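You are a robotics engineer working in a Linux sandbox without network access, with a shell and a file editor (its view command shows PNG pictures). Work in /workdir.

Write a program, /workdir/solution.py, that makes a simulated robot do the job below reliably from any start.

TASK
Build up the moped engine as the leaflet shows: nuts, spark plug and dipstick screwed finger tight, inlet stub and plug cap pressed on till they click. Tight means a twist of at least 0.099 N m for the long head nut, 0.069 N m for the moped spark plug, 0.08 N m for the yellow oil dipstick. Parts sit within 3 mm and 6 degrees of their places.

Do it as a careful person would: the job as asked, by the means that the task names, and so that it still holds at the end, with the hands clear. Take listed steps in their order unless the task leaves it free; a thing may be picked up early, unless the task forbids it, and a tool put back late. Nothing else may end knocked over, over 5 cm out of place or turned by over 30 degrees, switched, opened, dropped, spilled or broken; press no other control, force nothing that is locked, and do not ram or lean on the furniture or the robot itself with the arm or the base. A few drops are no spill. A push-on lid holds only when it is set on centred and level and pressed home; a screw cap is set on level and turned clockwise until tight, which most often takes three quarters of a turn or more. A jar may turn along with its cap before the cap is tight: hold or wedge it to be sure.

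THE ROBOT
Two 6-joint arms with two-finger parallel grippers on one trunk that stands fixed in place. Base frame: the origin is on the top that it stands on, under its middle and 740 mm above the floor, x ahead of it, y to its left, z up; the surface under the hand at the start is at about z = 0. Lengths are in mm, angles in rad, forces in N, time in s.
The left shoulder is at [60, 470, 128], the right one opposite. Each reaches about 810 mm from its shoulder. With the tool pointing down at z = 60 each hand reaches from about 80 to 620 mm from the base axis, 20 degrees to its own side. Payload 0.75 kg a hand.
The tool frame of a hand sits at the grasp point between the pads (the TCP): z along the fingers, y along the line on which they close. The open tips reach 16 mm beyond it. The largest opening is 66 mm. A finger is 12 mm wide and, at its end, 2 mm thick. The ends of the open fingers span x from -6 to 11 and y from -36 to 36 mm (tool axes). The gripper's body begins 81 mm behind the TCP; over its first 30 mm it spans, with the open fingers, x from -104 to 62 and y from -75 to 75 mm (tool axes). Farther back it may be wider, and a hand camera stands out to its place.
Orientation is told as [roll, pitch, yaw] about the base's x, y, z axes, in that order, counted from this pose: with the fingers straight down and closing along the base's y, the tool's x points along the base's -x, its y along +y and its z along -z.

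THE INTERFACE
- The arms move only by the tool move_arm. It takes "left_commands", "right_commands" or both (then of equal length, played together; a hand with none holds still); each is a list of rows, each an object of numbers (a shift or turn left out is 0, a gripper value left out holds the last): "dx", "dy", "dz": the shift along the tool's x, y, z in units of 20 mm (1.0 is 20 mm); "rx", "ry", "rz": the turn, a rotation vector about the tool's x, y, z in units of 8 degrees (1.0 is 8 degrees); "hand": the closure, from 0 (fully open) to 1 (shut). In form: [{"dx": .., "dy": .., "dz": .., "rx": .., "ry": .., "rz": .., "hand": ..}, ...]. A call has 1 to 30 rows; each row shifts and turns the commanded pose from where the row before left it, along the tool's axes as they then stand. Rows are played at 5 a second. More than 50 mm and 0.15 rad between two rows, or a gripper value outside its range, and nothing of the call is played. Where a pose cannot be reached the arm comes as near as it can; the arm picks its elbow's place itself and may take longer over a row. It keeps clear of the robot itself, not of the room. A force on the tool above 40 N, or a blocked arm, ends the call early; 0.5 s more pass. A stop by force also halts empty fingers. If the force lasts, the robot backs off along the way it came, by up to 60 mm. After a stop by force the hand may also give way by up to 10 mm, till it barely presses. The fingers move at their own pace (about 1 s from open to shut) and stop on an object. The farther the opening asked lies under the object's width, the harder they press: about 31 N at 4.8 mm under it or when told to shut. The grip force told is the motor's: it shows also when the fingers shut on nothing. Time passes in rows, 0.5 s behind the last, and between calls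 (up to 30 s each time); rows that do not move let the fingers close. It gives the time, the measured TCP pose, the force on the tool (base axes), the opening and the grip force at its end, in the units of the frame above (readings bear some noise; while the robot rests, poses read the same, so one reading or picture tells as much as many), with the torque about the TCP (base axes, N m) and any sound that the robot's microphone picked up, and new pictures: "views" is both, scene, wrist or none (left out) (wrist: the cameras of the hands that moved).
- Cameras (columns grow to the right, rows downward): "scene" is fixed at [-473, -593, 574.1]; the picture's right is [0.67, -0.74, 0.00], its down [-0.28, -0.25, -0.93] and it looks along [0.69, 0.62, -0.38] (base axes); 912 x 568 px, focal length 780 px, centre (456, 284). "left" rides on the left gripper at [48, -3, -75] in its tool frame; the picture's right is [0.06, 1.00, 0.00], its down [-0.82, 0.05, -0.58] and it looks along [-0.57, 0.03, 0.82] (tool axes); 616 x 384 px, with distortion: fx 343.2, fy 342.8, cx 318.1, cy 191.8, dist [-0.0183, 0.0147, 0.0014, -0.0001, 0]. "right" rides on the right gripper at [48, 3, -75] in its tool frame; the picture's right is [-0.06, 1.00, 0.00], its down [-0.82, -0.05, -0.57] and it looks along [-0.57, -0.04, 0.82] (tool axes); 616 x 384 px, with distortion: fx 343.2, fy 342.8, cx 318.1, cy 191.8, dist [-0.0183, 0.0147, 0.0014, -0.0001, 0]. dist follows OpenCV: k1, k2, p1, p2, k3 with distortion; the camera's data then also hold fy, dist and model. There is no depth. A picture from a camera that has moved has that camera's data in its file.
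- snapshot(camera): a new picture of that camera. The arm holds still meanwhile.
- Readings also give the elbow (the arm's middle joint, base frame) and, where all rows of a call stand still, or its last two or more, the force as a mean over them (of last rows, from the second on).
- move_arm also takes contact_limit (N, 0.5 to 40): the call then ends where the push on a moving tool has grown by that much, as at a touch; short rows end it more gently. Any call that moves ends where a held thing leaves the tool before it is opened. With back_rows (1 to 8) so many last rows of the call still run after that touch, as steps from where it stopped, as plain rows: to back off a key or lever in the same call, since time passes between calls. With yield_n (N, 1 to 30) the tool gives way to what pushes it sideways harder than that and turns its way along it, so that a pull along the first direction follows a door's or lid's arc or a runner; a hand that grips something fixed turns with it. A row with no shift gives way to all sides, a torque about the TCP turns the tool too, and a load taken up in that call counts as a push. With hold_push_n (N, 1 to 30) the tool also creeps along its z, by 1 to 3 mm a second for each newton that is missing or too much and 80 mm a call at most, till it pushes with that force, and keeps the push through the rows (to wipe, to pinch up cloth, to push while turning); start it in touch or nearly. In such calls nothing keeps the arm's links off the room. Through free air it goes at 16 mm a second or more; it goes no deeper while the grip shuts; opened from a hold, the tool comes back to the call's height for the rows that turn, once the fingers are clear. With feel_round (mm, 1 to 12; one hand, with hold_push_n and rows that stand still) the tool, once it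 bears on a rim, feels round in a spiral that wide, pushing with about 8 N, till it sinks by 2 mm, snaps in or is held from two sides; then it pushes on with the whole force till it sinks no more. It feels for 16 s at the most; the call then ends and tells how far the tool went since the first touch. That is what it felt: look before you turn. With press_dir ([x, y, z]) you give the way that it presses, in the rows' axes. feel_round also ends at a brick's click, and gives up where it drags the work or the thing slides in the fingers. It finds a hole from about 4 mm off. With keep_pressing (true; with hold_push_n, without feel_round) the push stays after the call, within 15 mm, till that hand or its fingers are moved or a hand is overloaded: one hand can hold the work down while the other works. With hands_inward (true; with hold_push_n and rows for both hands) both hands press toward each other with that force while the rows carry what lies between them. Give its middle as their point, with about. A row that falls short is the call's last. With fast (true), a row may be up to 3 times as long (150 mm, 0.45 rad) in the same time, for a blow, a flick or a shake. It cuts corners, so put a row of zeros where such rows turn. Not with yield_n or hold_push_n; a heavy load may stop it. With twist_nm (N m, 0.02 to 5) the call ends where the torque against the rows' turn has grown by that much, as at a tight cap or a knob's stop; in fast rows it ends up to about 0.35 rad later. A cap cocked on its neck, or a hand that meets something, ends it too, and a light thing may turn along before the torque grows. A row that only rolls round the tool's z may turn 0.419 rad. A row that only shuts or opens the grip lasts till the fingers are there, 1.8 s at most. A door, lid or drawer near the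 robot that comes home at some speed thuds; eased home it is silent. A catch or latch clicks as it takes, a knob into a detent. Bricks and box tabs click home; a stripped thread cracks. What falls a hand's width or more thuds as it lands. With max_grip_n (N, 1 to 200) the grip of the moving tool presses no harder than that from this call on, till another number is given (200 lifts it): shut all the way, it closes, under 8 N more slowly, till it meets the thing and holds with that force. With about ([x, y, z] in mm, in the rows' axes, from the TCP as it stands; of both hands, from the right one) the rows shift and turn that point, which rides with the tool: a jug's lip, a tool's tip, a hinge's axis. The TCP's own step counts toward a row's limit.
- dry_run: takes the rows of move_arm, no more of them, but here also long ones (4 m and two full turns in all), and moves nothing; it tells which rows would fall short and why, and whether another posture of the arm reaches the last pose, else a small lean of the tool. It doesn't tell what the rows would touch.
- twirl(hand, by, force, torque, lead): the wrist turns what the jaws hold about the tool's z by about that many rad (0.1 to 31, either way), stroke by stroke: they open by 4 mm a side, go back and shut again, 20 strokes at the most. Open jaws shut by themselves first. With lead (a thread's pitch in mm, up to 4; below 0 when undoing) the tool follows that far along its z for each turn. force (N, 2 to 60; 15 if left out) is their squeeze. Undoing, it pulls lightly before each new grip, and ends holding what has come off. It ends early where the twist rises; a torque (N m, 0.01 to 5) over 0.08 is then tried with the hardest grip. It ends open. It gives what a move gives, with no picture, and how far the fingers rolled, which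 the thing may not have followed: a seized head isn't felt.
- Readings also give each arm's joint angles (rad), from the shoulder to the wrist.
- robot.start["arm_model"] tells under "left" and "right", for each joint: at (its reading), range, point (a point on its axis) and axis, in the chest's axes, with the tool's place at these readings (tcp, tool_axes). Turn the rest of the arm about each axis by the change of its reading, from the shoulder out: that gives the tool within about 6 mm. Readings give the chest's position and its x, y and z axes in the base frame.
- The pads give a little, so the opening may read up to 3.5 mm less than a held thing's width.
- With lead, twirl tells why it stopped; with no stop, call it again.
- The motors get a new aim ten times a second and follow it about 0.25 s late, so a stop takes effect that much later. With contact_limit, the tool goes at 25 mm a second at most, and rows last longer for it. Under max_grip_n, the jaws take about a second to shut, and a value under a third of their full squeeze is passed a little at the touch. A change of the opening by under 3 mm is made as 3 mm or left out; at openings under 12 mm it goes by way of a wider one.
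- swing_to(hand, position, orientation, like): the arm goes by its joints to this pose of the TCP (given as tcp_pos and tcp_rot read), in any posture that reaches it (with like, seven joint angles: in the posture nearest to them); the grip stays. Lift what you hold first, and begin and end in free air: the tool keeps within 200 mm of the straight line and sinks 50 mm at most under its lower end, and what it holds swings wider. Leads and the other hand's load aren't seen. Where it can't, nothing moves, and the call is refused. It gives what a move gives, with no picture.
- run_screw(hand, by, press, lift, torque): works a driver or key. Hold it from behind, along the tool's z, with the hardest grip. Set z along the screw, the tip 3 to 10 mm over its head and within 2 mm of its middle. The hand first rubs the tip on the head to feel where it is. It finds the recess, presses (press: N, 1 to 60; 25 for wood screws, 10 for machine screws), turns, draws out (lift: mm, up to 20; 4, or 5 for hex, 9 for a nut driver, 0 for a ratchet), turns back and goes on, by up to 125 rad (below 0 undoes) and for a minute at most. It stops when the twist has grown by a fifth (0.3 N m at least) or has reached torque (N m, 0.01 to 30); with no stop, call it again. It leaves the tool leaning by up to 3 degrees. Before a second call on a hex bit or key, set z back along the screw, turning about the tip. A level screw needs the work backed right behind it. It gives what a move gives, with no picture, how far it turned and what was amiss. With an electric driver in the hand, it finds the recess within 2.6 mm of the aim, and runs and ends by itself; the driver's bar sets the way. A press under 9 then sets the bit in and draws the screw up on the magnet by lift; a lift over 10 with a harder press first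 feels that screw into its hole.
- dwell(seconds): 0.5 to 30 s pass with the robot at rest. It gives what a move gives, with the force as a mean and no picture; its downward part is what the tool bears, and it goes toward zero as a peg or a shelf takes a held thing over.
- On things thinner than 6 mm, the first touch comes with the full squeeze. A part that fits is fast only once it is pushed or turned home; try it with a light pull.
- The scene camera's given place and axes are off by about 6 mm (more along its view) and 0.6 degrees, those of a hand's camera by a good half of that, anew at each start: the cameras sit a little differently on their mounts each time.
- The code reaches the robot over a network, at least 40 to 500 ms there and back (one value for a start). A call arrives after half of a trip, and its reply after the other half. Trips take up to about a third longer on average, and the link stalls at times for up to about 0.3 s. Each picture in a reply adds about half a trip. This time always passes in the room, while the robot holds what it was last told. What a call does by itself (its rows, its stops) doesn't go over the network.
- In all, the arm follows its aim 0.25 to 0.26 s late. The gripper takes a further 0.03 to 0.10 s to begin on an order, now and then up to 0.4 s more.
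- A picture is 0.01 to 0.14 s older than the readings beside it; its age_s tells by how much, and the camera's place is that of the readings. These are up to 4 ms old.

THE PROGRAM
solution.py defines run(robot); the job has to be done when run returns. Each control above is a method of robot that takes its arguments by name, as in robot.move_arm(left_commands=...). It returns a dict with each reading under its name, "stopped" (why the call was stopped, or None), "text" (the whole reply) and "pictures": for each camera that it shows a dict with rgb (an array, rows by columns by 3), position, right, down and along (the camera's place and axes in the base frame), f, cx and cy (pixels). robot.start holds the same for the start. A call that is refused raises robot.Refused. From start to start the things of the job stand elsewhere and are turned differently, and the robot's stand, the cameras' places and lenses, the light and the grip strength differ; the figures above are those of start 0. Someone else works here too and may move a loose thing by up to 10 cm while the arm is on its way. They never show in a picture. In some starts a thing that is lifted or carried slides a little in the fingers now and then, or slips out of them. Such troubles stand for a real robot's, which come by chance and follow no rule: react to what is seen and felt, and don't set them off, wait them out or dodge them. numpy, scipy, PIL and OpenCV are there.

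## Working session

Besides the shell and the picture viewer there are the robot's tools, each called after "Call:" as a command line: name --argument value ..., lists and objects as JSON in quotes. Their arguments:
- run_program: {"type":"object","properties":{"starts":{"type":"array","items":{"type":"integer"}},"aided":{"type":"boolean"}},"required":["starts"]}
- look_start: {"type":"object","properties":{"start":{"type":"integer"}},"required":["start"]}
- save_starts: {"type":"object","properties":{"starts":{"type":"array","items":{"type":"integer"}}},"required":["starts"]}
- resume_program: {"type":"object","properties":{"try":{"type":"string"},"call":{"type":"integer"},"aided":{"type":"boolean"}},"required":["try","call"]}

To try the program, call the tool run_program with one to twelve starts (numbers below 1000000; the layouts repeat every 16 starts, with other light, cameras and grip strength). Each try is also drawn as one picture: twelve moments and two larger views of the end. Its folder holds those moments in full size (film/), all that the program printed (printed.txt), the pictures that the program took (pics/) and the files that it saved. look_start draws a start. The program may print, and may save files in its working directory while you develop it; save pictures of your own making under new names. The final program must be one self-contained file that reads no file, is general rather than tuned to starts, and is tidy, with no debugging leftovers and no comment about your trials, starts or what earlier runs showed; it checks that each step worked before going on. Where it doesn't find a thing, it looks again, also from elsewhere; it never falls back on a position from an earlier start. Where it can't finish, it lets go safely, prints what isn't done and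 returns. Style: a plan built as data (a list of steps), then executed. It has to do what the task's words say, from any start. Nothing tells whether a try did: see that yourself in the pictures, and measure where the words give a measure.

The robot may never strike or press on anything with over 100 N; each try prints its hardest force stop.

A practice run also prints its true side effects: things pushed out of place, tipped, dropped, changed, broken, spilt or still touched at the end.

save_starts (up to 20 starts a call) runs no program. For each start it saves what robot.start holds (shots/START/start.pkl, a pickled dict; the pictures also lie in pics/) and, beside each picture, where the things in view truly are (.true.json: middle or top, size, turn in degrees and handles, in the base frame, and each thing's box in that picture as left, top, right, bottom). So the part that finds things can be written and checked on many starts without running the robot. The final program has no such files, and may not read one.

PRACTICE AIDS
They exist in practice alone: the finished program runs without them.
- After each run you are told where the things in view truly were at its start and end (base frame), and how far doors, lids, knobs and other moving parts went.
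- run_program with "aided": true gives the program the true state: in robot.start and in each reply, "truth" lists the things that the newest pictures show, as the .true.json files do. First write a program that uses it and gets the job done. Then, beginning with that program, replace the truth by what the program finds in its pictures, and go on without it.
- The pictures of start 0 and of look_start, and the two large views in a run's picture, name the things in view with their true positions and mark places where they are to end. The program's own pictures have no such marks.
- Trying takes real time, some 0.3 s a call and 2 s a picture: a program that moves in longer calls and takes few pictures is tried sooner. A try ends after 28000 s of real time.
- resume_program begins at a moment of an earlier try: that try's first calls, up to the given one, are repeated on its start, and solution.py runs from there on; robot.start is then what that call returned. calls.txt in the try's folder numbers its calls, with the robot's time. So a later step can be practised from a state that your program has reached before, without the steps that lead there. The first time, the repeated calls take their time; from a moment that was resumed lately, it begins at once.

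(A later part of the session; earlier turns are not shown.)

```bash
cd /workdir; cat src/50_parts.py src/55_find.py src/60_room.py
```

```text
# -------------------------------------------------- the engine and its parts
# A part's frame has its origin at the middle of its underside and z up, as the part is mounted.
# The engine's frame lies on the table under the cylinder; its y points away from the gearbox.

STUDS = [(28.0, -28.0), (-28.0, -28.0), (28.0, 28.0), (-28.0, 28.0)]
STUD_TOP, POCKET, FILLER = 210.0, -83.0, -144.0


def sideways(points, axis, at):
    """Points of an upright solid, laid along axis x (0) or y (1) and moved to at."""
    return points[:, [[2, 0, 1], [1, 2, 0]][axis]] + at


def stud_holes(r, z):
    return [circle(r, z, x, y, 16) for x, y in STUDS]


class Kind:
    """A kind of thing.

    turns tells in how many turns about its z it looks the same (0: in any), and nearly in how many it almost
    does. rests are the ways that it may lie, as degrees of tilt and of spin, floors the heights that it may lie
    at, and swing how far it may be turned. patch picks the solids that have its colour.
    """

    def __init__(self, name, colour, shape, turns=1, nearly=1, rests=((0, 0),), floors=(0, 12), swing=180, patch=slice(None)):
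        self.name, self.colour, self.shape, self.turns, self.nearly = name, colour, shape, turns, nearly
        self.rests, self.floors, self.swing, self.patches = rests, floors, swing * DEG, shape.solids[patch]
        self.height = shape.corners[:, 2].max()
        self.small = shape.radius < 40


def leaflet(x, left, right, depth):
    return np.array([(x + back, y, z) for back, z in ((0, 0), (0, 3), (151, 265), (154, 265), (depth, 0)) for y in (left, right)])


ENGINE = Kind("engine", "red", Shape(
    [block(75, 122.5, 0, 5, y=-51), *(rod(3.2, 100, STUD_TOP, x, y, 16) for x, y in STUDS), rod(23.5, 100, 143.6),
     block(47, 47, 64, 100, corner=12), block(40, 62.3, 62, 90, y=-105.6, corner=12), rod(13.7, 90, 101, y=FILLER)],
    [oblong(15.2, 10.4, 90, y=POCKET), circle(8.5, 101, y=FILLER)],
    [block(44, 108, 5, 62, y=-61), sideways(rod(42, -63, 0), 0, (0, 0, 52)), sideways(rod(29, -53, 0), 0, (0, -112, 42)),
     sideways(rod(7, -69, 0), 0, (0, -112, 42))], spacing=2), floors=(0,), patch=slice(1), swing=20)
BOARD = Kind("parts board", "wood", Shape(
    [block(105, 109.6, 0, 12), block(23.8, 104.8, 12, 42, x=76), block(3.2, 75, 12, 20, x=-80, y=30)],
    [oblong(14.2, 10.3, 42, x=76, y=75), oblong(8.3, 8.3, 42, x=76, y=-70)], spacing=3), floors=(0,), patch=slice(1), swing=20)
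LEAFLET = Kind("leaflet", "grey", Shape([leaflet(0, 210.4, -210.4, 3)], bulk=[leaflet(4, 209, -209, 200)], spacing=4))
NEXT_JOB = Kind("job next door", "grey", Shape([], bulk=[
    leaflet(135, -660, -1100, 200), block(100, 90, 0, 12, 10, -598), block(92, 74, 12, 60, 6, -598),
    block(15, 15, 60, 74, 80, -536), block(80, 120, 0, 150, 10, -848)]))
RACK = Kind("gasket rack", "wood", Shape(
    [block(100, 44.7, 0, 12), block(95, 3.5, 12, 24, y=13), block(95, 3.5, 12, 24, y=-13)], spacing=3), 2, floors=(0,), patch=slice(1))
STAND = Kind("robot's stand", "grey", Shape([], bulk=[
    rod(50, 0, 62), rod(35, 62, 100), np.r_[circle(20, 100), circle(20, 450, x=-170)],
    *(rod(r, low, high, *at[:2], n=16) for at in SHOULDER.values() for r, low, high in ((110, 0, 25), (65, 25, 170)))]))
REED = Kind("reed block", "yellow", Shape(
    [np.r_[oblong(13.5, 2, 0), oblong(13.5, 9.5, 16.5), oblong(13.5, 9.5, 28)], block(20.4, 17.5, 28, 30.5), rod(12.9, 30.5, 44.7)],
    [circle(10.3, 44.7)]), 2, 4, rests=[(0, 0), (64, 0), (108, 0), (76, 90), (118, 90), (180, 0)], patch=slice(1, 3))
STUB = Kind("inlet stub", "grey", Shape(
    [rod(17.6, 0, 31.7), rod(18, 3.3, 10), rod(18, 21.7, 28.5)], [circle(13.7, 31.7), circle(13.7, 0)[::-1]]),
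    0, rests=[(0, 0), (20, 0), (90, 0)])
DIPSTICK = Kind("dipstick", "yellow", Shape(
    [rod(2.8, 0.2, 20, n=16), rod(7.1, 20, 28), rod(13.7, 28, 32), block(11.7, 5.7, 32, 47.5, corner=2.5)]),
    2, rests=[(97, 90), (117, 0), (69, 0), (69, 90), (180, 0)])
GASKET = Shape([rod(30.5, 0.3, 2, n=48), *(rod(8.6, 0.3, 2, x, y, 20) for x, y in STUDS)],
               [circle(24, 2, n=48), *stud_holes(4.1, 2)])
BASE_GASKET = Kind("green base gasket", "green", GASKET, 4, floors=(0, 24))
HEAD_GASKET = Kind("copper head gasket", "copper", GASKET, 4, floors=(0, 24))
BARREL = Kind("barrel", "grey", Shape(
    [block(46, 46, 0, 70, corner=12), sideways(rod(13, 46, 60), 1, (0, 0, 28)), sideways(rod(16, 60, 66), 1, (0, 0, 28))],
    [circle(33.2, 70), circle(23.6, 70), *stud_holes(4.1, 70), sideways(circle(11, 66), 1, (0, 0, 28))], spacing=1.5), 1, 4, floors=(0,))
HEAD = Kind("cylinder head", "grey", Shape(
    [block(46, 46, 0, 11.6, corner=12), *(rod(8.7, 11.6, 22, x, y, 20) for x, y in STUDS), rod(12.4, 11.6, 15),
     *(fin for s in (1, -1) for fin in (block(37.5, 1.1, 11.6, 33, y=44 * s), block(44.5, 1.1, 11.6, 35.5, y=14.3 * s),
                                        block(13.6, 1.1, 11.6, 35.5, x=30.9 * s)))],
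    [circle(7.4, 15), *stud_holes(4.2, 22)], spacing=1.5), 2, 4, floors=(0,))
WASHER = Kind("washer", "yellow", Shape([rod(8.4, 0, 3)], [circle(3.85, 3, n=16)], spacing=0.7), 0, floors=(0, 12, 20))
NUT = Kind("head nut", "grey", Shape(
    [rod(7.5, 0.2, 26.8, n=6)], [circle(3.5, 26.8, n=16), circle(3.5, 0.2, n=16)[::-1]], spacing=0.7),
    6, rests=[(90, 0), (65, 0), (0, 0)])
PLUG = Kind("spark plug", "grey", Shape(
    [rod(6.8, 0, 12), rod(9, 12, 19), rod(11.9, 19, 27, n=6), rod(5.8, 27, 57, n=20), rod(2.9, 57, 66, n=16)]),
    6, rests=[(0, 0), (100, 0)], floors=(0, 12, 30))
CAP = Kind("plug cap", "red", Shape([np.r_[rod(9.5, 0, 39), circle(8, 41)], rod(5.8, 41, 51.7)]), 0, rests=[(90, 0), (0, 0)], patch=slice(1))


# ----------------------------------------------------------- finding things

# Colours as the logs of red over green and of blue over green.
TINTS = [("table", -0.15, -0.06), ("grey", 0, 0), ("grey", 0.07, -0.1), ("wood", 0.18, -0.28), ("wood", 0.28, -0.48),
         ("copper", 0.36, -0.37), ("red", 0.6, 0), ("red", 1.1, 0), ("green", -0.22, -0.42), ("yellow", 0.22, -0.75),
         ("yellow", 0.2, -1.3), ("blue", -0.2, 0.25)]
CELL = 2.0
WORK_AREA = (-20, 580), (-640, 620)


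class Thing:
    def __init__(self, kind, T):
        self.kind, self.T, self.mounted = kind, T, False

    @property
    def middle(self):
        return apply(self.T, self.kind.shape.middle)


def screens_of(things):
    return [(thing.kind.shape, thing.T) for thing in things]


def balance_colours(arm, views):
    """Finds the gains that free an arm's camera of its colour cast, from the bare table before the robot."""
    table = np.mgrid[40:200:4, -330:330:4, 0:1].reshape(3, -1).T
    colours = np.concatenate([sample(v.rgb, v.project(table[v.shows(table)])).reshape(-1, 3) for v in views if v.arm is arm])
    tints = np.log((colours[:, ::2] + 1.0) / (colours[:, 1:2] + 1.0))
    red, blue = np.exp(np.array([-0.165, -0.065]) - np.median(tints, axis=0))
    arm.gains = np.float32([red, 1, blue])


@lru_cache(maxsize=48)
def tint_map(view):
    """For each pixel the index of the nearest of TINTS."""
    r, g, b = cv2.split(np.log(cv2.GaussianBlur(view.rgb.astype(np.float32), (0, 0), 0.8) * view.arm.gains + 8))
    return np.argmin([(r - g - u) ** 2 + (b - g - v) ** 2 for _, u, v in TINTS], axis=0).astype(np.uint8)


def colour_mask(view, colour):
    return np.float32([name == colour for name, _, _ in TINTS])[tint_map(view)]


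def paint(view, corners, picture, value):
    """Fills the outline of a convex solid, as the view shows it, into the picture."""
    if view.depth(corners).max() > 20:
        outline = cv2.convexHull(view.project(corners).clip(-2e4, 2e4).round().astype(np.int32))
        cv2.fillConvexPoly(picture, outline, float(value))


class Votes:
    """Level maps of the share of the views that see a colour, leaving out what known things hide."""

    def __init__(self, colour, views, things, area):
        self.views, self.pictures, self.maps = views, [], {}
        self.x, self.y = np.meshgrid(*(np.arange(*span, CELL, dtype=np.float32) for span in area))
        solids = [(999 if thing.kind.colour == colour else corners[:, 2].max(), corners)
                  for thing in things for corners in (apply(thing.T, solid) for solid in thing.kind.shape.solids)]
        solids.sort(key=lambda solid: solid[0])
        for view in views:
            tops = np.full(view.free.shape, -99, np.int16)
            for top, corners in solids:
                paint(view, corners, tops, top)
            tops[view.free == 0] = 999
            self.pictures.append((colour_mask(view, colour).astype(np.uint8), cv2.dilate(tops, np.ones((5, 5)))))

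    def at(self, z):
        z = round(z / 4) * 4
        if z not in self.maps:
            total = np.zeros(self.x.shape + (2,), np.float32)
            for view, (coloured, tops) in zip(self.views, self.pictures):
                free = np.uint8(tops < z + 10) * 255
                picture = cv2.merge([coloured * free, free])
                H = view.K @ view.T[:3, :3].T @ np.c_[X * CELL, Y * CELL, (self.x[0, 0], self.y[0, 0], z) - view.eye]
                seen = cv2.warpPerspective(picture, H, self.x.shape[::-1], flags=cv2.WARP_INVERSE_MAP | cv2.INTER_LINEAR)
                dx, dy, dz = self.x - np.float32(view.eye[0]), self.y - np.float32(view.eye[1]), float(z - view.eye[2])
                ahead = dx * float(view.T[0, 2]) + dy * float(view.T[1, 2]) + dz * float(view.T[2, 2]) > 20
                total += seen * (ahead * (330 ** 2 / (dx * dx + dy * dy + dz * dz + 200 ** 2)) ** 2 / 255)[..., None]
            self.maps[z] = total[..., 0] / (total[..., 1] + 0.1)
        return self.maps[z]


def attitudes(kind):
    """The ways that a kind of thing may lie, each with the middle of its coloured part at the origin."""
    patch = np.concatenate(kind.patches)
    middle = (patch.min(0) + patch.max(0)) / 2
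    step = min(20 * DEG, 6 / norm(patch - middle, axis=1).max())
    for tilt, spin in kind.rests:
        period = 2 * np.pi if tilt % 180 else 2 * np.pi / kind.turns if kind.turns else step / 2
        yaws = np.linspace(-period / 2, period / 2, int(period / step) + 1, endpoint=False)
        for yaw in yaws[np.abs(yaws) <= kind.swing]:
            yield turn(Z, yaw) @ turn(X, tilt * DEG) @ turn(Z, spin * DEG) @ pose(-middle)


def stencil(kind, A):
    """A filter that answers to the outline, from above, of a thing in this attitude."""
    outlines = [apply(A, solid)[:, :2] / CELL for solid in kind.patches]
    half = int(np.abs(np.concatenate(outlines)).max()) + 5
    inside = np.zeros((2 * half + 1,) * 2, np.uint8)
    for outline in outlines:
        cv2.fillConvexPoly(inside, cv2.convexHull(((outline + half) * 16).astype(np.int32)), 1, shift=4)
    disc = cv2.getStructuringElement(cv2.MORPH_ELLIPSE, (9, 9))
    inner, outer = inside - cv2.erode(inside, disc), cv2.dilate(inside, disc) - inside
    return np.float32(inner / inner.sum() - outer / outer.sum())


def best_views(point, views, screens, count=6):
    """The views that show the place best."""
    probes = point + 6 * np.array([X, -X, Y, -Y, Z])
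    worth = [view.shows(probes, screens).mean() / norm(view.eye - point) for view in views]
    return [views[i] for i in np.argsort(worth)[::-1][:count] if worth[i] > 1 / 1500]


def slide(shape, T, views, span, screens=()):
    """The level shift of T, by up to span, at which the shape's edges fall on the most contrast."""
    steps = np.linspace(-span, span, 2 * int(span / 1.6) + 1)
    shifts = np.stack(np.meshgrid(steps, steps, 0.0), -1).reshape(-1, 3)
    score, total = np.zeros(len(shifts)), 1.0
    for view in views:
        edges = Edges(shape, T, view, screens)
        some = slice(None, None, len(edges.uv) // 70 + 1)
        contrast = view.contrast(view.project(edges.points[some] + shifts[:, None]), edges.across[some])
        score += contrast / (contrast + 2.5) @ edges.pixels[some] * some.step
        total += edges.pixels.sum()
    return score.max() / total, pose(shifts[score.argmax()]) @ T


def colour_share(kind, T, views, screens):
    """How much more of the kind's colour the views show on the thing than round about it."""
    sums = np.zeros((2, 2))
    for view in views:
        edges = Edges(kind.shape, T, view, screens)
        own, mask = np.zeros(view.free.shape, np.float32), colour_mask(view, kind.colour)
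        for solid in kind.patches:
            paint(view, apply(T, solid), own, 1)
        for side in (2.5, -2.5):
            uv = edges.uv + side * edges.across
            inside, coloured = sample(own, uv), sample(mask, uv)
            sums += [[inside @ coloured, inside.sum()], [(1 - inside) @ coloured, (1 - inside).sum()]]
    return np.dot((1, -0.5), sums[:, 0] / (sums[:, 1] + 1))


class Sighting:
    """A thing fitted to views from T on. merit tells how well it fits, and weight how much it explains."""

    def __init__(self, kind, T, views, screens, reach=3.0):
        lean = 0.25 if kind.small else 0.02
        spread = (5, 5, 20 * lean + 1, lean, lean, 0.2)
        self.T, quality, pixels = fit(kind.shape, T, views, spread, reach, screens)
        self.merit = quality * (0.25 + 0.75 * colour_share(kind, self.T, views, screens))
        self.weight = (self.merit - 0.2) * pixels
        self.middle = apply(self.T, kind.shape.middle)


def weightiest(kind, poses, views, screens, reach=3.0):
    """The best of the fits that start from these poses, and from the turns that look nearly like it."""
    best = max((Sighting(kind, T, views, screens, reach) for T in poses), key=lambda s: s.weight)
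    turned = [best.T @ turn(Z, 2 * np.pi * k / kind.nearly) for k in range(1, kind.nearly // max(kind.turns, 1))]
    return max([best] + [Sighting(kind, T, views, screens, reach) for T in turned], key=lambda s: s.weight)


def find(kind, views, things, area=WORK_AREA, places=5):
    """Sightings of a kind of thing besides the known things, the best first."""
    votes, screens, guesses, found = Votes(kind.colour, views, things, area), screens_of(things), [], []
    for A in attitudes(kind):
        lowest, kernel = apply(A, kind.shape.corners)[:, 2].min(), stencil(kind, A)
        for floor in kind.floors:
            answer = cv2.filter2D(votes.at(floor - lowest), -1, kernel)
            peaks = np.flatnonzero((answer == cv2.dilate(answer, np.ones((9, 9)))) & (answer > 0.12))
            guesses += [(answer.flat[i], shift(votes.x.flat[i], votes.y.flat[i], floor - lowest), A)
                        for i in peaks[np.argsort(-answer.flat[peaks])[:2 * places]]]
    guesses.sort(key=lambda guess: -guess[0])
    guesses = [guess for guess in guesses if guess[0] > 0.4 * guesses[0][0]]
    size = kind.shape.radius
    while guesses and len(found) < places:
        best, place = guesses[0][0], guesses[0][1][:3, 3]
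        here = [norm(P[:2, 3] - place[:2]) < min(size, 30) for _, P, _ in guesses]
        poses = [P @ A for (answer, P, A), near in zip(guesses, here) if near and answer > 0.65 * best][:80]
        guesses = [guess for guess, near in zip(guesses, here) if not near]
        seen_by = best_views(place + Z * (0 if kind.small else kind.height / 2), views, screens)
        unlike = []
        for _, T in sorted((slide(kind.shape, T, seen_by[:3], min(4 + size / 8, 13), screens) for T in poses), key=lambda s: -s[0]):
            if all(norm(gap(T, U) / np.repeat((7, 0.5), 3)) > 1 for U in unlike):
                unlike.append(T)
        found.append(weightiest(kind, unlike[:5], seen_by, screens))
    found.sort(key=lambda s: -s.merit)
    return [s for i, s in enumerate(found) if all(norm(s.middle - other.middle) > 0.8 * size for other in found[:i])]


def find_leaflet(engine, views):
    screens, T = screens_of([engine]), engine.T @ shift(141, -51)
    views = [view for view in views if view.shows(apply(T, LEAFLET.shape.points), screens).mean() > 0.15]
    return fit(LEAFLET.shape, slide(LEAFLET.shape, T, views, 36, screens)[1], views, (5, 5, 2, 0.01, 0.01, 0.03), 4, screens)[0]


def levelling(things):
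    """The change of frame that puts these things, which stand on the table, at z = 0."""
    feet = np.array([thing.T[:3, 3] for thing in things])
    terms = np.r_[np.c_[np.ones(len(feet)), feet[:, :2]], [[0, 200, 0], [0, 0, 50]]]
    height, along_x, along_y = np.linalg.lstsq(terms, np.r_[feet[:, 2], 0, 0], rcond=None)[0]
    return inv(pose(Z * height, exp((along_y, -along_x, 0))))


# ---------------------------------------------------------- room to move in

# The fingers' rail with its housing, the camera, a bracket across from it, and the wrist.
HAND_SHAPE = [np.r_[block(17, 75, -101, -75), block(34, 32, -135, -92, x=-4)], block(20, 12, -95, -73, x=41.5),
              np.r_[oblong(9, 23, -92, x=-93), oblong(36, 23, -104, x=-68), oblong(26, 23, -141, x=-58)], block(32, 32, -200, -135)]
AMPLE = 25.0


@lru_cache(maxsize=48)
def hand_clouds(opening):
    """Points all over the pieces of the hand, blades first, and the extra room that each piece is given."""
    solids = fingers(opening)
    return [(skin(solid, 2.5), 0) for solid in solids[::2]] + [(skin(solid, 5), 1.5) for solid in solids[1::2] + HAND_SHAPE]


@lru_cache(maxsize=48)
def hand_shape(opening):
    return Shape([], bulk=fingers(opening) + HAND_SHAPE)


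LINK = Shape([], bulk=[rod(40, -30, 330, n=8)])


def arm_shapes(arm):
    """The arm's links and hand as they stand, each with its pose."""
    _, _, (_, shoulder, elbow, _, wrist, _) = chain(arm.hand, arm.q)
    links = [(LINK, frame(a, b - a, np.cross(Z, wrist - shoulder))) for a, b in ((shoulder, elbow), (elbow, wrist))]
    return links + [(hand_shape(round(arm.width)), arm.tool)]


class Space:
    """The table, and shapes (each with its pose) that a hand has to keep clear of."""

    def __init__(self, shapes, table=True):
        solids = [apply(T, solid) for shape, T in shapes for solid in shape.solids]
        self.faces = [faces @ inv(T) for shape, T in shapes for faces in shape.faces]
        self.low, self.high = np.array([s.min(0) for s in solids]), np.array([s.max(0) for s in solids])
        self.floor = 0 if table else -np.inf

    def clearance(self, T, clouds):
        """How near the clouds come to anything with the tool at T; below zero they cut into it."""
        room = AMPLE
        for cloud, extra in clouds:
            points = T[:3, :3] @ cloud.T + T[:3, 3:]
            low, high = points.min(1), points.max(1)
            room = min(room, low[2] - self.floor - extra)
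            apart = np.maximum(self.low - high, low - self.high).max(1)
            for k in np.flatnonzero(apart < max(room + extra, 0)):
                outside = (self.faces[k][:, :3] @ points + self.faces[k][:, 3:]).max(0)
                room = min(room, max(outside.min(), apart[k]) - extra)
        return room

    def free_round(self, x, y):
        """How far the table is free round this spot."""
        apart = np.maximum(np.maximum(self.low[:, :2] - (x, y), (x, y) - self.high[:, :2]), 0)
        return norm(apart[self.low[:, 2] < 100], axis=1).min()


def carried(arm, opening=None):
    """The clouds of the arm's hand and of what it holds."""
    if arm.load:
        return hand_clouds(round(arm.width)) + [(apply(arm.held, arm.load.kind.shape.cloud), 0)]
    return hand_clouds(round(arm.opening if opening is None else opening))


def route(arm, goal, space, clouds):
    """Stops that take the tool to the goal, clear of everything."""
    start = arm.tool
    ends = [(T, space.clearance(T, clouds)) for T in (start, goal)]

    def clear(A, B):
        count = int(arm.length(A, B) / 12) + 2
        for T in arm.between(A, B, np.arange(1, count + 1) / count):
            needed = min(14, *(room - 1.5 + 0.12 * norm(T[:3, 3] - end[:3, 3]) for end, room in ends))
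            q = inverse(arm.hand, inv(arm.base) @ T)
            if q is None or not 0.25 < q[4] < 2.2 or space.clearance(T, clouds) < needed:
                return False
        return True

    def raised(T, z):
        """T lifted toward that height, and drawn in and leant outward where the arm needs it."""
        outward = unit((T[:3, 3] - SHOULDER[arm.hand]) * (1, 1, 0))
        for give in (0, 0.1, 0.2, 0.35, 0.5):
            U = nudge(T, np.r_[Z * max(z - T[2, 3], 0) - outward * give * 60, np.cross(outward, Z) * give])
            if arm.joints(U) is not None:
                return U
        return T

    def ways():
        backed = [[T @ shift(z=-50)] if arm.joints(T @ shift(z=-50)) is not None else [] for T in (start, goal)]
        plain = [[], backed[0], backed[1], backed[0] + backed[1]]
        for z in (max(start[2, 3], goal[2, 3]), 130, 200, 270, 330):
            up, down = raised(start, z), raised(goal, z)
            plain += [[up], [down], [up, down], backed[0] + [down], [up] + backed[1], [up, arm.home, down]]
        yield from sorted(plain, key=lambda way: sum(arm.length(A, B) + 50 for A, B in zip([start] + way, way + [goal])))
        random = np.random.default_rng(0)
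        for _ in range(150):
            via = nudge(arm.between(start, goal, [random.random()])[0], random.normal((0, 0, 90, 0, 0, 0), (80,) * 3 + (0.25,) * 3))
            if arm.joints(via) is not None:
                yield from ([via], [raised(start, via[2, 3]), via], [raised(start, via[2, 3]), via, raised(goal, via[2, 3])])

    for way in ways():
        stops = [T for before, T in zip([start] + way, way) if norm(gap(before, T)) > 1e-6 and norm(gap(T, goal)) > 1e-6] + [goal]
        if all(clear(A, B) for A, B in zip([start] + stops, stops)):
            return stops
    raise Trouble(f"the {arm.hand} hand finds no clear way")
```

```bash
cd /workdir; cat src/65_grips.py src/68_plan.py src/70_choice.py src/75_bench.py
```

```text
# ------------------------------------------------------------------- grips

class Waist:
    """A level z of a part at which the fingers can close on a certain width.

    headings are those, in degrees, along which they can close (None: any), or with lengthwise they close along
    the part's axis. out is how far the place lies off that axis, and off where it is to lie along the tool's x.
    """

    def __init__(self, z, width, headings=None, out=0.0, off=PAD, lengthwise=False):
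        self.z, self.width, self.out, self.off = z, width, out, off
        self.round, self.lengthwise = headings is None, lengthwise
        self.angles = np.radians(range(0, 180, 15) if self.round else headings)


class Holds:
    """How a kind of part is held: with the fingertips down to the waist top to mount it, at a low waist to
    hand it over, and at a spare one to get it out of a corner.

    stands tells that it can be left upright on the table. squeeze and weight are in N.
    """

    def __init__(self, top, low=(), spare=(), stands=True, squeeze=200, weight=0.0):
        self.top, self.low, self.waists = top, low, [*low, *spare]
        self.stands, self.squeeze, self.weight = stands, squeeze, weight


HOLDS = {
    REED: Holds(Waist(33, 25.8), [Waist(18, 27, [0]), Waist(22, 19, [90])], [Waist(38, 25.8)]),
    STUB: Holds(Waist(17, 36), [Waist(6, 36)], [Waist(25, 36), Waist(16, 31.7, lengthwise=True)], squeeze=8),
    DIPSTICK: Holds(Waist(34, 11.4, [90], off=0), [Waist(20, 14.2), Waist(24, 14.2)],
                    [Waist(30, 27.4), Waist(41, 11.4, [90]), Waist(41, 23.4, [0]), Waist(12, 5.6)], stands=False),
    BASE_GASKET: Holds(Waist(-3, 61, [0, 90]), squeeze=6),
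    HEAD_GASKET: Holds(Waist(-3, 61, [0, 90]), squeeze=6),
    BARREL: Holds(Waist(52, 22.4, [0, 90, 180, 270], out=34.8), weight=2.0),
    HEAD: Holds(Waist(18, 30.8, [90]), weight=1.0),
    WASHER: Holds(Waist(-1.5, 16.8), squeeze=15),
    NUT: Holds(Waist(15, 14, [30, 90, 150], off=0), [Waist(4, 14.5)], [Waist(13.5, 14.5), Waist(13.5, 26.6, lengthwise=True)]),
    PLUG: Holds(Waist(40, 11.6, off=0), [Waist(22, 22)], [Waist(42, 11.6)]),
    CAP: Holds(Waist(24, 19), [Waist(9, 19)],
               [Waist(22, 19), Waist(33, 19), Waist(46, 11.6), Waist(25.8, 51.7, lengthwise=True)]),
}


class Grip:
    """A hold at a waist of a part, with the fingertips depth beyond the point at; T is the tool in the part's frame."""

    def __init__(self, waist, at, approach, closing, depth):
        self.waist, self.width, self.at, self.depth = waist, waist.width, at, depth
        across = np.cross(closing, approach)
        self.T = pose(at - waist.off * across - (TIP - depth) * approach, np.c_[across, closing, approach])

    def shallower(self):
        """This grip, and the same with the fingertips ever less deep."""
        yield self
        for depth in (7, 5.5, 4, 3):
            if depth < self.depth and self.depth > 4:
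                yield Grip(self.waist, self.at, self.T[:3, 2], self.T[:3, 1], depth)


@lru_cache(maxsize=None)
def top_grips(kind):
    waist = HOLDS[kind].top
    return [Grip(waist, Z * (waist.z + 4) + waist.out * heading(a), -Z, side * heading(a), 4)
            for a in waist.angles for side in (1, -1)]


def other_grips(kind, T):
    """The grips at other waists that come down on a part at pose T."""
    up = T[2, :3]
    for waist in HOLDS[kind].waists:
        for closing in [Z] if waist.lengthwise else map(heading, waist.angles + np.arctan2(-up[0], up[1]) * waist.round):
            if abs(up @ closing) < 0.52:
                down = -unit(up - (up @ closing) * closing)
                for lean in np.radians(range(-48, 49, 12)):
                    approach = exp(closing * lean) @ down
                    yield from (Grip(waist, Z * waist.z, approach, side * closing, 9) for side in (1, -1))


def ends_of(kind, T):
    """The pose of a part, and for one whose ends are alike also that with its ends changed over."""
    return [T, T @ shift(z=27) @ turn(X, np.pi)] if kind is NUT else [T]


def spun_like(kind, T, like):
    """T turned about its own z to lie as like does, where that makes next to no difference to the part."""
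    return frame(T[:3, 3], T[:3, 2], like[:3, 0]) if kind.turns in (0, 6) else T


def upright(kind, T):
    """T set level, if it leans by no more than can be an error of measurement, and not below the table."""
    if angle_between(T[:3, 2], Z) < (25 if kind is WASHER else 5) * DEG:
        T = frame(apply(T, kind.shape.middle), Z, T[:3, 0]) @ pose(-kind.shape.middle)
    return shift(z=max(0, -apply(T, kind.shape.corners)[:, 2].min())) @ T


def comfort(arm, T):
    """How well the arm reaches T: at most 0, and minus infinity if it does not."""
    q = arm.joints(T)
    if q is None:
        return -np.inf
    cramped = np.maximum(0.45 - np.minimum(q - JOINT_LOW, JOINT_HIGH - q), 0)
    return -8 * (cramped ** 2).sum() - 0.05 * q[5] ** 2 - 0.3 * q[3] ** 2


def widest_room(space, T, width):
    """The room that fingers about to close on this width have on both their sides, and the opening for it."""
    return max((min(margin, space.clearance(T, hand_clouds(opening))), opening)
               for margin in (6, 4, 2.5) for opening in [min(round(width + 2 * margin), round(WIDEST))])


# ---------------------------------------------------------------- the plan

class Step:
    """One part to be mounted, with its underside at this place of the engine's frame.

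    It meets its guide, the thing that it is lined up with, at the height entry above that place, and is let go
    at the height drop. fixing tells what makes it fast, and twist how tight a screwed part has to be.
    """

    def __init__(self, kind, place, entry, guide=ENGINE, fixing=None, twist=0.0, drop=0.0):
        self.kind, self.seat, self.entry, self.guide = kind, pose(place), entry, guide
        self.fixing, self.twist, self.drop = fixing, twist, drop
        self.turns = 24 if fixing or not kind.turns else kind.turns


PLAN = [
    Step(REED, (0, POCKET, 66), entry=24),
    Step(STUB, (0, POCKET, 96), entry=15, guide=REED, fixing="press"),
    Step(DIPSTICK, (0, FILLER, 76), entry=25, fixing="screw", twist=0.08),
    Step(BASE_GASKET, (0, 0, 100), entry=110, drop=14),
    Step(BARREL, (0, 0, 102), entry=108),
    Step(HEAD_GASKET, (0, 0, 172), entry=38, drop=4),
    Step(HEAD, (0, 0, 174), entry=36),
    *(Step(WASHER, (x, y, 196), entry=14, drop=2) for x, y in STUDS),
    *(Step(NUT, (x, y, 199), entry=11, fixing="screw", twist=0.099) for x, y in STUDS),
    Step(PLUG, (0, 0, 177), entry=12, guide=HEAD, fixing="screw", twist=0.069),
    Step(CAP, (0, 0, 220), entry=23, guide=PLUG, fixing="press"),
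]


# ------------------------------------------------------ choosing how to move

HOVER = 8.0
STANDOFF = 32.0


def best_seat(arm, step, engine, held, opening, space):
    """The turn of the step's seat at which this hold suits the arm best, with a score, or None."""
    options = []
    for k in range(step.turns):
        seat = engine.T @ step.seat @ turn(Z, 2 * np.pi * k / step.turns)
        low, high = (seat @ shift(z=height) @ inv(held) for height in (step.drop, step.entry + HOVER + 4))
        score = comfort(arm, low) + comfort(arm, high)
        if score > -np.inf:
            room = space.clearance(shift(z=2) @ low, hand_clouds(round(opening)))
            if room > -2.5:
                options.append((score + min(room, 5) / 3, seat))
    return max(options, key=lambda option: option[0], default=None)


def mounting_grips(arm, step, engine, space):
    """The grips with which the arm can mount the step's part."""
    def fits(grip):
        return best_seat(arm, step, engine, inv(grip.T), min(grip.width + 8, WIDEST), space) is not None

    grips = top_grips(step.kind)
    return grips * fits(grips[0]) if step.turns > 4 else list(filter(fits, grips))


def meeting(giver, taker, kind, held, width, grips, space, tries=400):
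    """Where in the air the taker can take over the part: its pose, the end taken and one of the grips; or None."""
    giving = inv(held)
    hand = Space([(hand_shape(round(width)), giving), (hand_shape(round(width + 10)), giving @ shift(z=-10))], table=False)
    grips = [(min(hand.clearance(end @ grip.T @ shift(z=-back), hand_clouds(round(grip.width + 12))) for back in (0, 25)), end, grip)
             for end in ends_of(kind, np.eye(4)) for grip in grips
             if grip.T[:3, 2] @ end[:3, :3].T @ giving[:3, 2] < 0.5]
    grips = sorted((option for option in grips if option[0] > 1), key=lambda option: -option[0])[:8]
    random, options = np.random.default_rng(0), []
    for k in range(tries * bool(grips)):
        room, end, grip = grips[k % len(grips)]
        taking = end @ grip.T
        between = frame(taking[:3, 3], giving[:3, 2] - taking[:3, 2], giving[:3, 2] + taking[:3, 2] + giving[:3, 0] / 50)
        place = frame(random.uniform((150, -120, 170), (300, 120, 360)), Y * SIDE[taker.hand], -Z)
        T = nudge(place, random.normal(0, (0, 0, 0, 0.3, 0.45, 0.5))) @ inv(between)
        score = comfort(giver, T @ giving) + comfort(taker, T @ taking)
        if score > -np.inf:
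            options.append((score + comfort(taker, T @ taking @ shift(z=-45)) + min(room, 4) / 4 - T[2, 3] / 500, T, end, grip))
    for score, T, end, grip in sorted(options, key=lambda option: -option[0])[:20]:
        tools = (T @ giving, T @ giving @ shift(z=-50), T @ end @ grip.T, T @ end @ grip.T @ shift(z=-45))
        if score > -5 and all(space.clearance(tool, hand_clouds(30)) > 20 for tool in tools):
            return T, end, grip
    return None


def parking(arm, picked, space):
    """A pose on the table, in reach of both arms, at which the arm can leave its load much as it was picked."""
    axis = picked[:3, 2]
    tilt = angle_between(axis, Z)
    lying = pose(R=picked[:3, :3]) if abs(axis[2]) > 0.9999 else \
        turn(np.cross(Z, axis), np.round(tilt / (np.pi / 2)) * np.pi / 2 - tilt) @ pose(R=picked[:3, :3])
    shape = arm.load.kind.shape
    lying = pose(-apply(lying, shape.middle) * (1, 1, 0) - Z * apply(lying, shape.corners)[:, 2].min()) @ lying
    spots = [(min(space.free_round(x, y), 70) / 12 + sum(comfort(a, tool_at((x, y, 40))) for a in arm.team.values())
              - norm((x - 160, y)) / 200, x, y) for x in range(80, 330, 12) for y in range(-120, 121, 12)]
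    for _, x, y in sorted(spots, reverse=True)[:30]:
        options = []
        for yaw in np.radians(range(0, 360, 30)):
            T = shift(x, y) @ turn(Z, yaw) @ lying
            tool = T @ inv(arm.held)
            score = comfort(arm, tool) + comfort(arm, shift(z=STANDOFF) @ tool)
            if score > -np.inf and space.clearance(shift(z=8) @ tool, hand_clouds(round(arm.width + 12))) > 4:
                options.append((score, T))
        if options:
            return max(options, key=lambda option: option[0])[1]
    raise Trouble("there is no room to put a part down")


def best_pick(part, final, space, bare):
    """The score, arm, grip, opening and pose of the part with which it gets to its seat most surely.

    final gives each arm's mounting grips; space holds all but the part, and bare only what is mounted.
    Best is a grip that can mount the part; next come a part that is left upright or handed over to be taken
    again, and last one that is laid aside as it is.
    """
    kind, holds, options, best = part.kind, HOLDS[part.kind], [], (-np.inf,)
    own = Space([(kind.shape, np.eye(4))], table=False)
    for T in ends_of(kind, part.T):
        for grip in [*top_grips(kind), *other_grips(kind, T)]:
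            tool = T @ grip.T
            for arm in final if tool[2, 2] < -0.6 else ():
                ease = comfort(arm, tool) - 4 * (1 + tool[2, 2]) - 6 * tool[2, 1] ** 2
                if grip.waist is holds.top:
                    ease -= 0 if grip in final[arm] else 3 if holds.stands else 20
                else:
                    ease -= 4 if final[arm.other] and grip.waist in holds.low else 10
                if ease > -np.inf:
                    options.append((ease, arm, T, grip))
    for ease, arm, T, deepest in sorted(options, key=lambda option: -option[0]):
        if ease < best[0]:
            break
        top = deepest.waist is holds.top
        grip = next((grip for grip in deepest.shallower()
                     if space.clearance(T @ grip.T @ shift(z=-3 * top), hand_clouds(round(grip.width + 4))) > 0.3
                     and (top or own.clearance(grip.T, hand_clouds(round(grip.width + 2))) > -0.3)), None)
        if grip:
            room, opening = widest_room(space, T @ grip.T @ shift(z=-4 - 3 * top), grip.width)
            before = T @ grip.T @ shift(z=-STANDOFF)
            score = ease + comfort(arm, before) - max(4 - room, 0) ** 2 / 3 - max(5.5 - grip.depth, 0) / 2 * (not top)
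            if score > best[0] and space.clearance(before, hand_clouds(opening)) > 1:
                if final[arm.other] and grip.waist in holds.low and \
                        not meeting(arm, arm.other, kind, inv(grip.T), grip.width, final[arm.other], bare, 100):
                    score -= 6
                if score > best[0]:
                    best = score, arm, grip, opening, T
    return best if len(best) > 1 else None


# --------------------------------------------------------------- the bench

# Where each hand looks from at first: x, y, z, and yaw and pitch in degrees.
SURVEY = {
    "left": [(250, 480, 260, 0, 20), (330, 350, 280, -40, -15), (380, 300, 270, -70, 15), (250, 300, 270, 0, 20),
             (140, 320, 250, -50, 15), (130, 200, 260, 0, 25), (140, 130, 250, -65, 20), (250, 130, 280, 0, 20),
             (350, 150, 275, -35, 8), (250, 100, 290, 20, -20), (300, 200, 280, 50, -5), (350, 250, 275, -80, 0)],
    "right": [(250, -330, 250, 0, 20), (420, -300, 230, 0, 20), (330, -250, 260, 50, -15), (380, -180, 255, 60, 10),
              (350, -140, 260, 25, 10), (250, -120, 270, 0, 20), (140, -130, 250, 65, 20), (130, -170, 260, 0, 25),
              (140, -320, 250, 50, 15), (250, -100, 290, 10, -20), (300, -200, 260, 90, 0), (330, -200, 260, -50, -5)]}
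LOOSE = [BARREL, HEAD, BASE_GASKET, HEAD_GASKET, CAP, DIPSTICK, REED, STUB, PLUG, WASHER, NUT]
CREDIBLE = 0.3


class Bench:
    """The two arms, and what is known of the things before them."""

    def __init__(self, robot):
        self.arms = {}
        for hand in SIDE:
            self.arms[hand] = Arm(robot, hand, self.arms)
        self.things = [Thing(STAND, np.eye(4))]
        self.engine = None

    def add(self, kind, T):
        self.things.append(Thing(kind, T))
        return self.things[-1]

    def others(self, *without):
        return [thing for thing in self.things if thing not in without]

    def screens(self, arm, *without):
        """What can hide a thing from the arm's camera."""
        return screens_of(self.others(*without)) + arm_shapes(arm.other)

    def space(self, arm, *without):
        """What the arm has to keep clear of."""
        return Space(self.screens(arm, arm.load, *without))

    def travel(self, arm, goal, look=False):
        arm.go(*route(arm, goal, self.space(arm), carried(arm)), look=look)

    def retire(self, arm):
        if norm(gap(arm.tool, arm.home)[:3]) > 30:
            self.travel(arm, arm.home)

    def survey(self):
        """Looks over the whole bench, calibrates the arms by that, and finds the things."""
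        views = []
        for arm in self.arms.values():
            arm.anchor(arm.home)
        for hand, arm in self.arms.items():
            for x, y, z, yaw, pitch in SURVEY[hand]:
                arm.go(tool_at((x, y, z), yaw * DEG, pitch * DEG), look=True)
                views.append(arm.view)
            arm.go(arm.home)
        calibrate(self.arms, views)
        for arm in self.arms.values():
            balance_colours(arm, views)
        self.engine = self.add(ENGINE, find(ENGINE, views, self.things)[0].T)
        self.engine.mounted = True
        self.add(NEXT_JOB, self.engine.T)
        self.add(LEAFLET, find_leaflet(self.engine, views))
        for kind in [BOARD, RACK] + LOOSE:
            count = max(1, sum(step.kind is kind for step in PLAN))
            for sighting in find(kind, views, self.things, places=2 * count + 3)[:count]:
                if sighting.merit > 0.8 * CREDIBLE:
                    self.add(kind, sighting.T)
        level = levelling([thing for thing in self.things if thing.kind in (ENGINE, BOARD, RACK, BARREL, HEAD)])
        for arm in self.arms.values():
            arm.base = level @ arm.base
        for thing in self.things[1:]:
            thing.T = level @ thing.T

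    def look_from(self, arm, poses, shape, T, without, count=2):
        """Takes pictures of a shape at T from those of the tool's poses that show it best and from different sides."""
        probes = apply(T, shape.points[::len(shape.points) // 40 + 1])
        target, screens, space = probes.mean(0), self.screens(arm, arm.load, without), self.space(arm)
        options, views = [], []
        for tool in poses:
            ease = comfort(arm, tool)
            if ease > -2:
                view = arm.preview(tool)
                shown = view.shows(probes, screens).mean()
                if shown > 0.15 and space.clearance(tool, carried(arm)) > 8:
                    options.append((np.log(shown ** 1.5 / norm(view.eye - target)) + ease / 4, view.eye - target, tool))
        while options and len(views) < count:
            def worth(option):
                apart = min([angle_between(option[1], view.eye - target) for view in views] + [0.6])
                return option[0] + np.log(apart + 0.05) - arm.length(arm.tool, option[2]) / 2500

            tool = options.pop(np.argmax([worth(option) for option in options]))[2]
            try:
                stops = route(arm, tool, space, carried(arm))
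            except Trouble:
                continue
            arm.go(*stops, look=True)
            views.append(arm.view)
        return views

    def inspect(self, arm, thing, distances=(140, 200, 280), count=2):
        """Pictures of a thing from near by."""
        self.retire(arm.other)
        poses = []
        for yaw in np.radians(range(0, 360, 30)):
            for pitch in (-15 * DEG, 10 * DEG):
                for distance in distances:
                    ahead = arm.mount[:3, 3] + unit((-0.3, 0, 1)) * (distance + 0.8 * thing.kind.shape.radius)
                    poses.append(tool_at(thing.middle, yaw, pitch) @ pose(-ahead))
        return self.look_from(arm, poses, thing.kind.shape, thing.T, thing, count)

    def sight(self, part, views, radius):
        """Tells whether the views show a loose part within that radius of where it was, and notes where."""
        kind, screens, (x, y, _) = part.kind, screens_of(self.others(part)), part.middle
        area = WORK_AREA if radius is None else ((x - radius, x + radius), (y - radius, y + radius))
        found = find(kind, views, self.others(part), area, places=3)
        found.append(weightiest(kind, [slide(kind.shape, part.T, views, 4, screens)[1]], views, screens))
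        found = [sighting for sighting in found if sighting.merit > CREDIBLE]
        if found:
            part.T = upright(kind, max(found, key=lambda sighting: sighting.weight).T)
        return bool(found)

    def nearest_arm(self, point):
        return min(self.arms.values(), key=lambda arm: norm(point - SHOULDER[arm.hand]))

    def locate(self, arm, part):
        """Makes sure of where a loose part lies; if it is gone, looks ever farther round."""
        margin = part.kind.shape.radius + 25
        if self.sight(part, self.inspect(arm, part), margin):
            return
        raise Trouble(f"the {part.kind.name} is not to be found")
```

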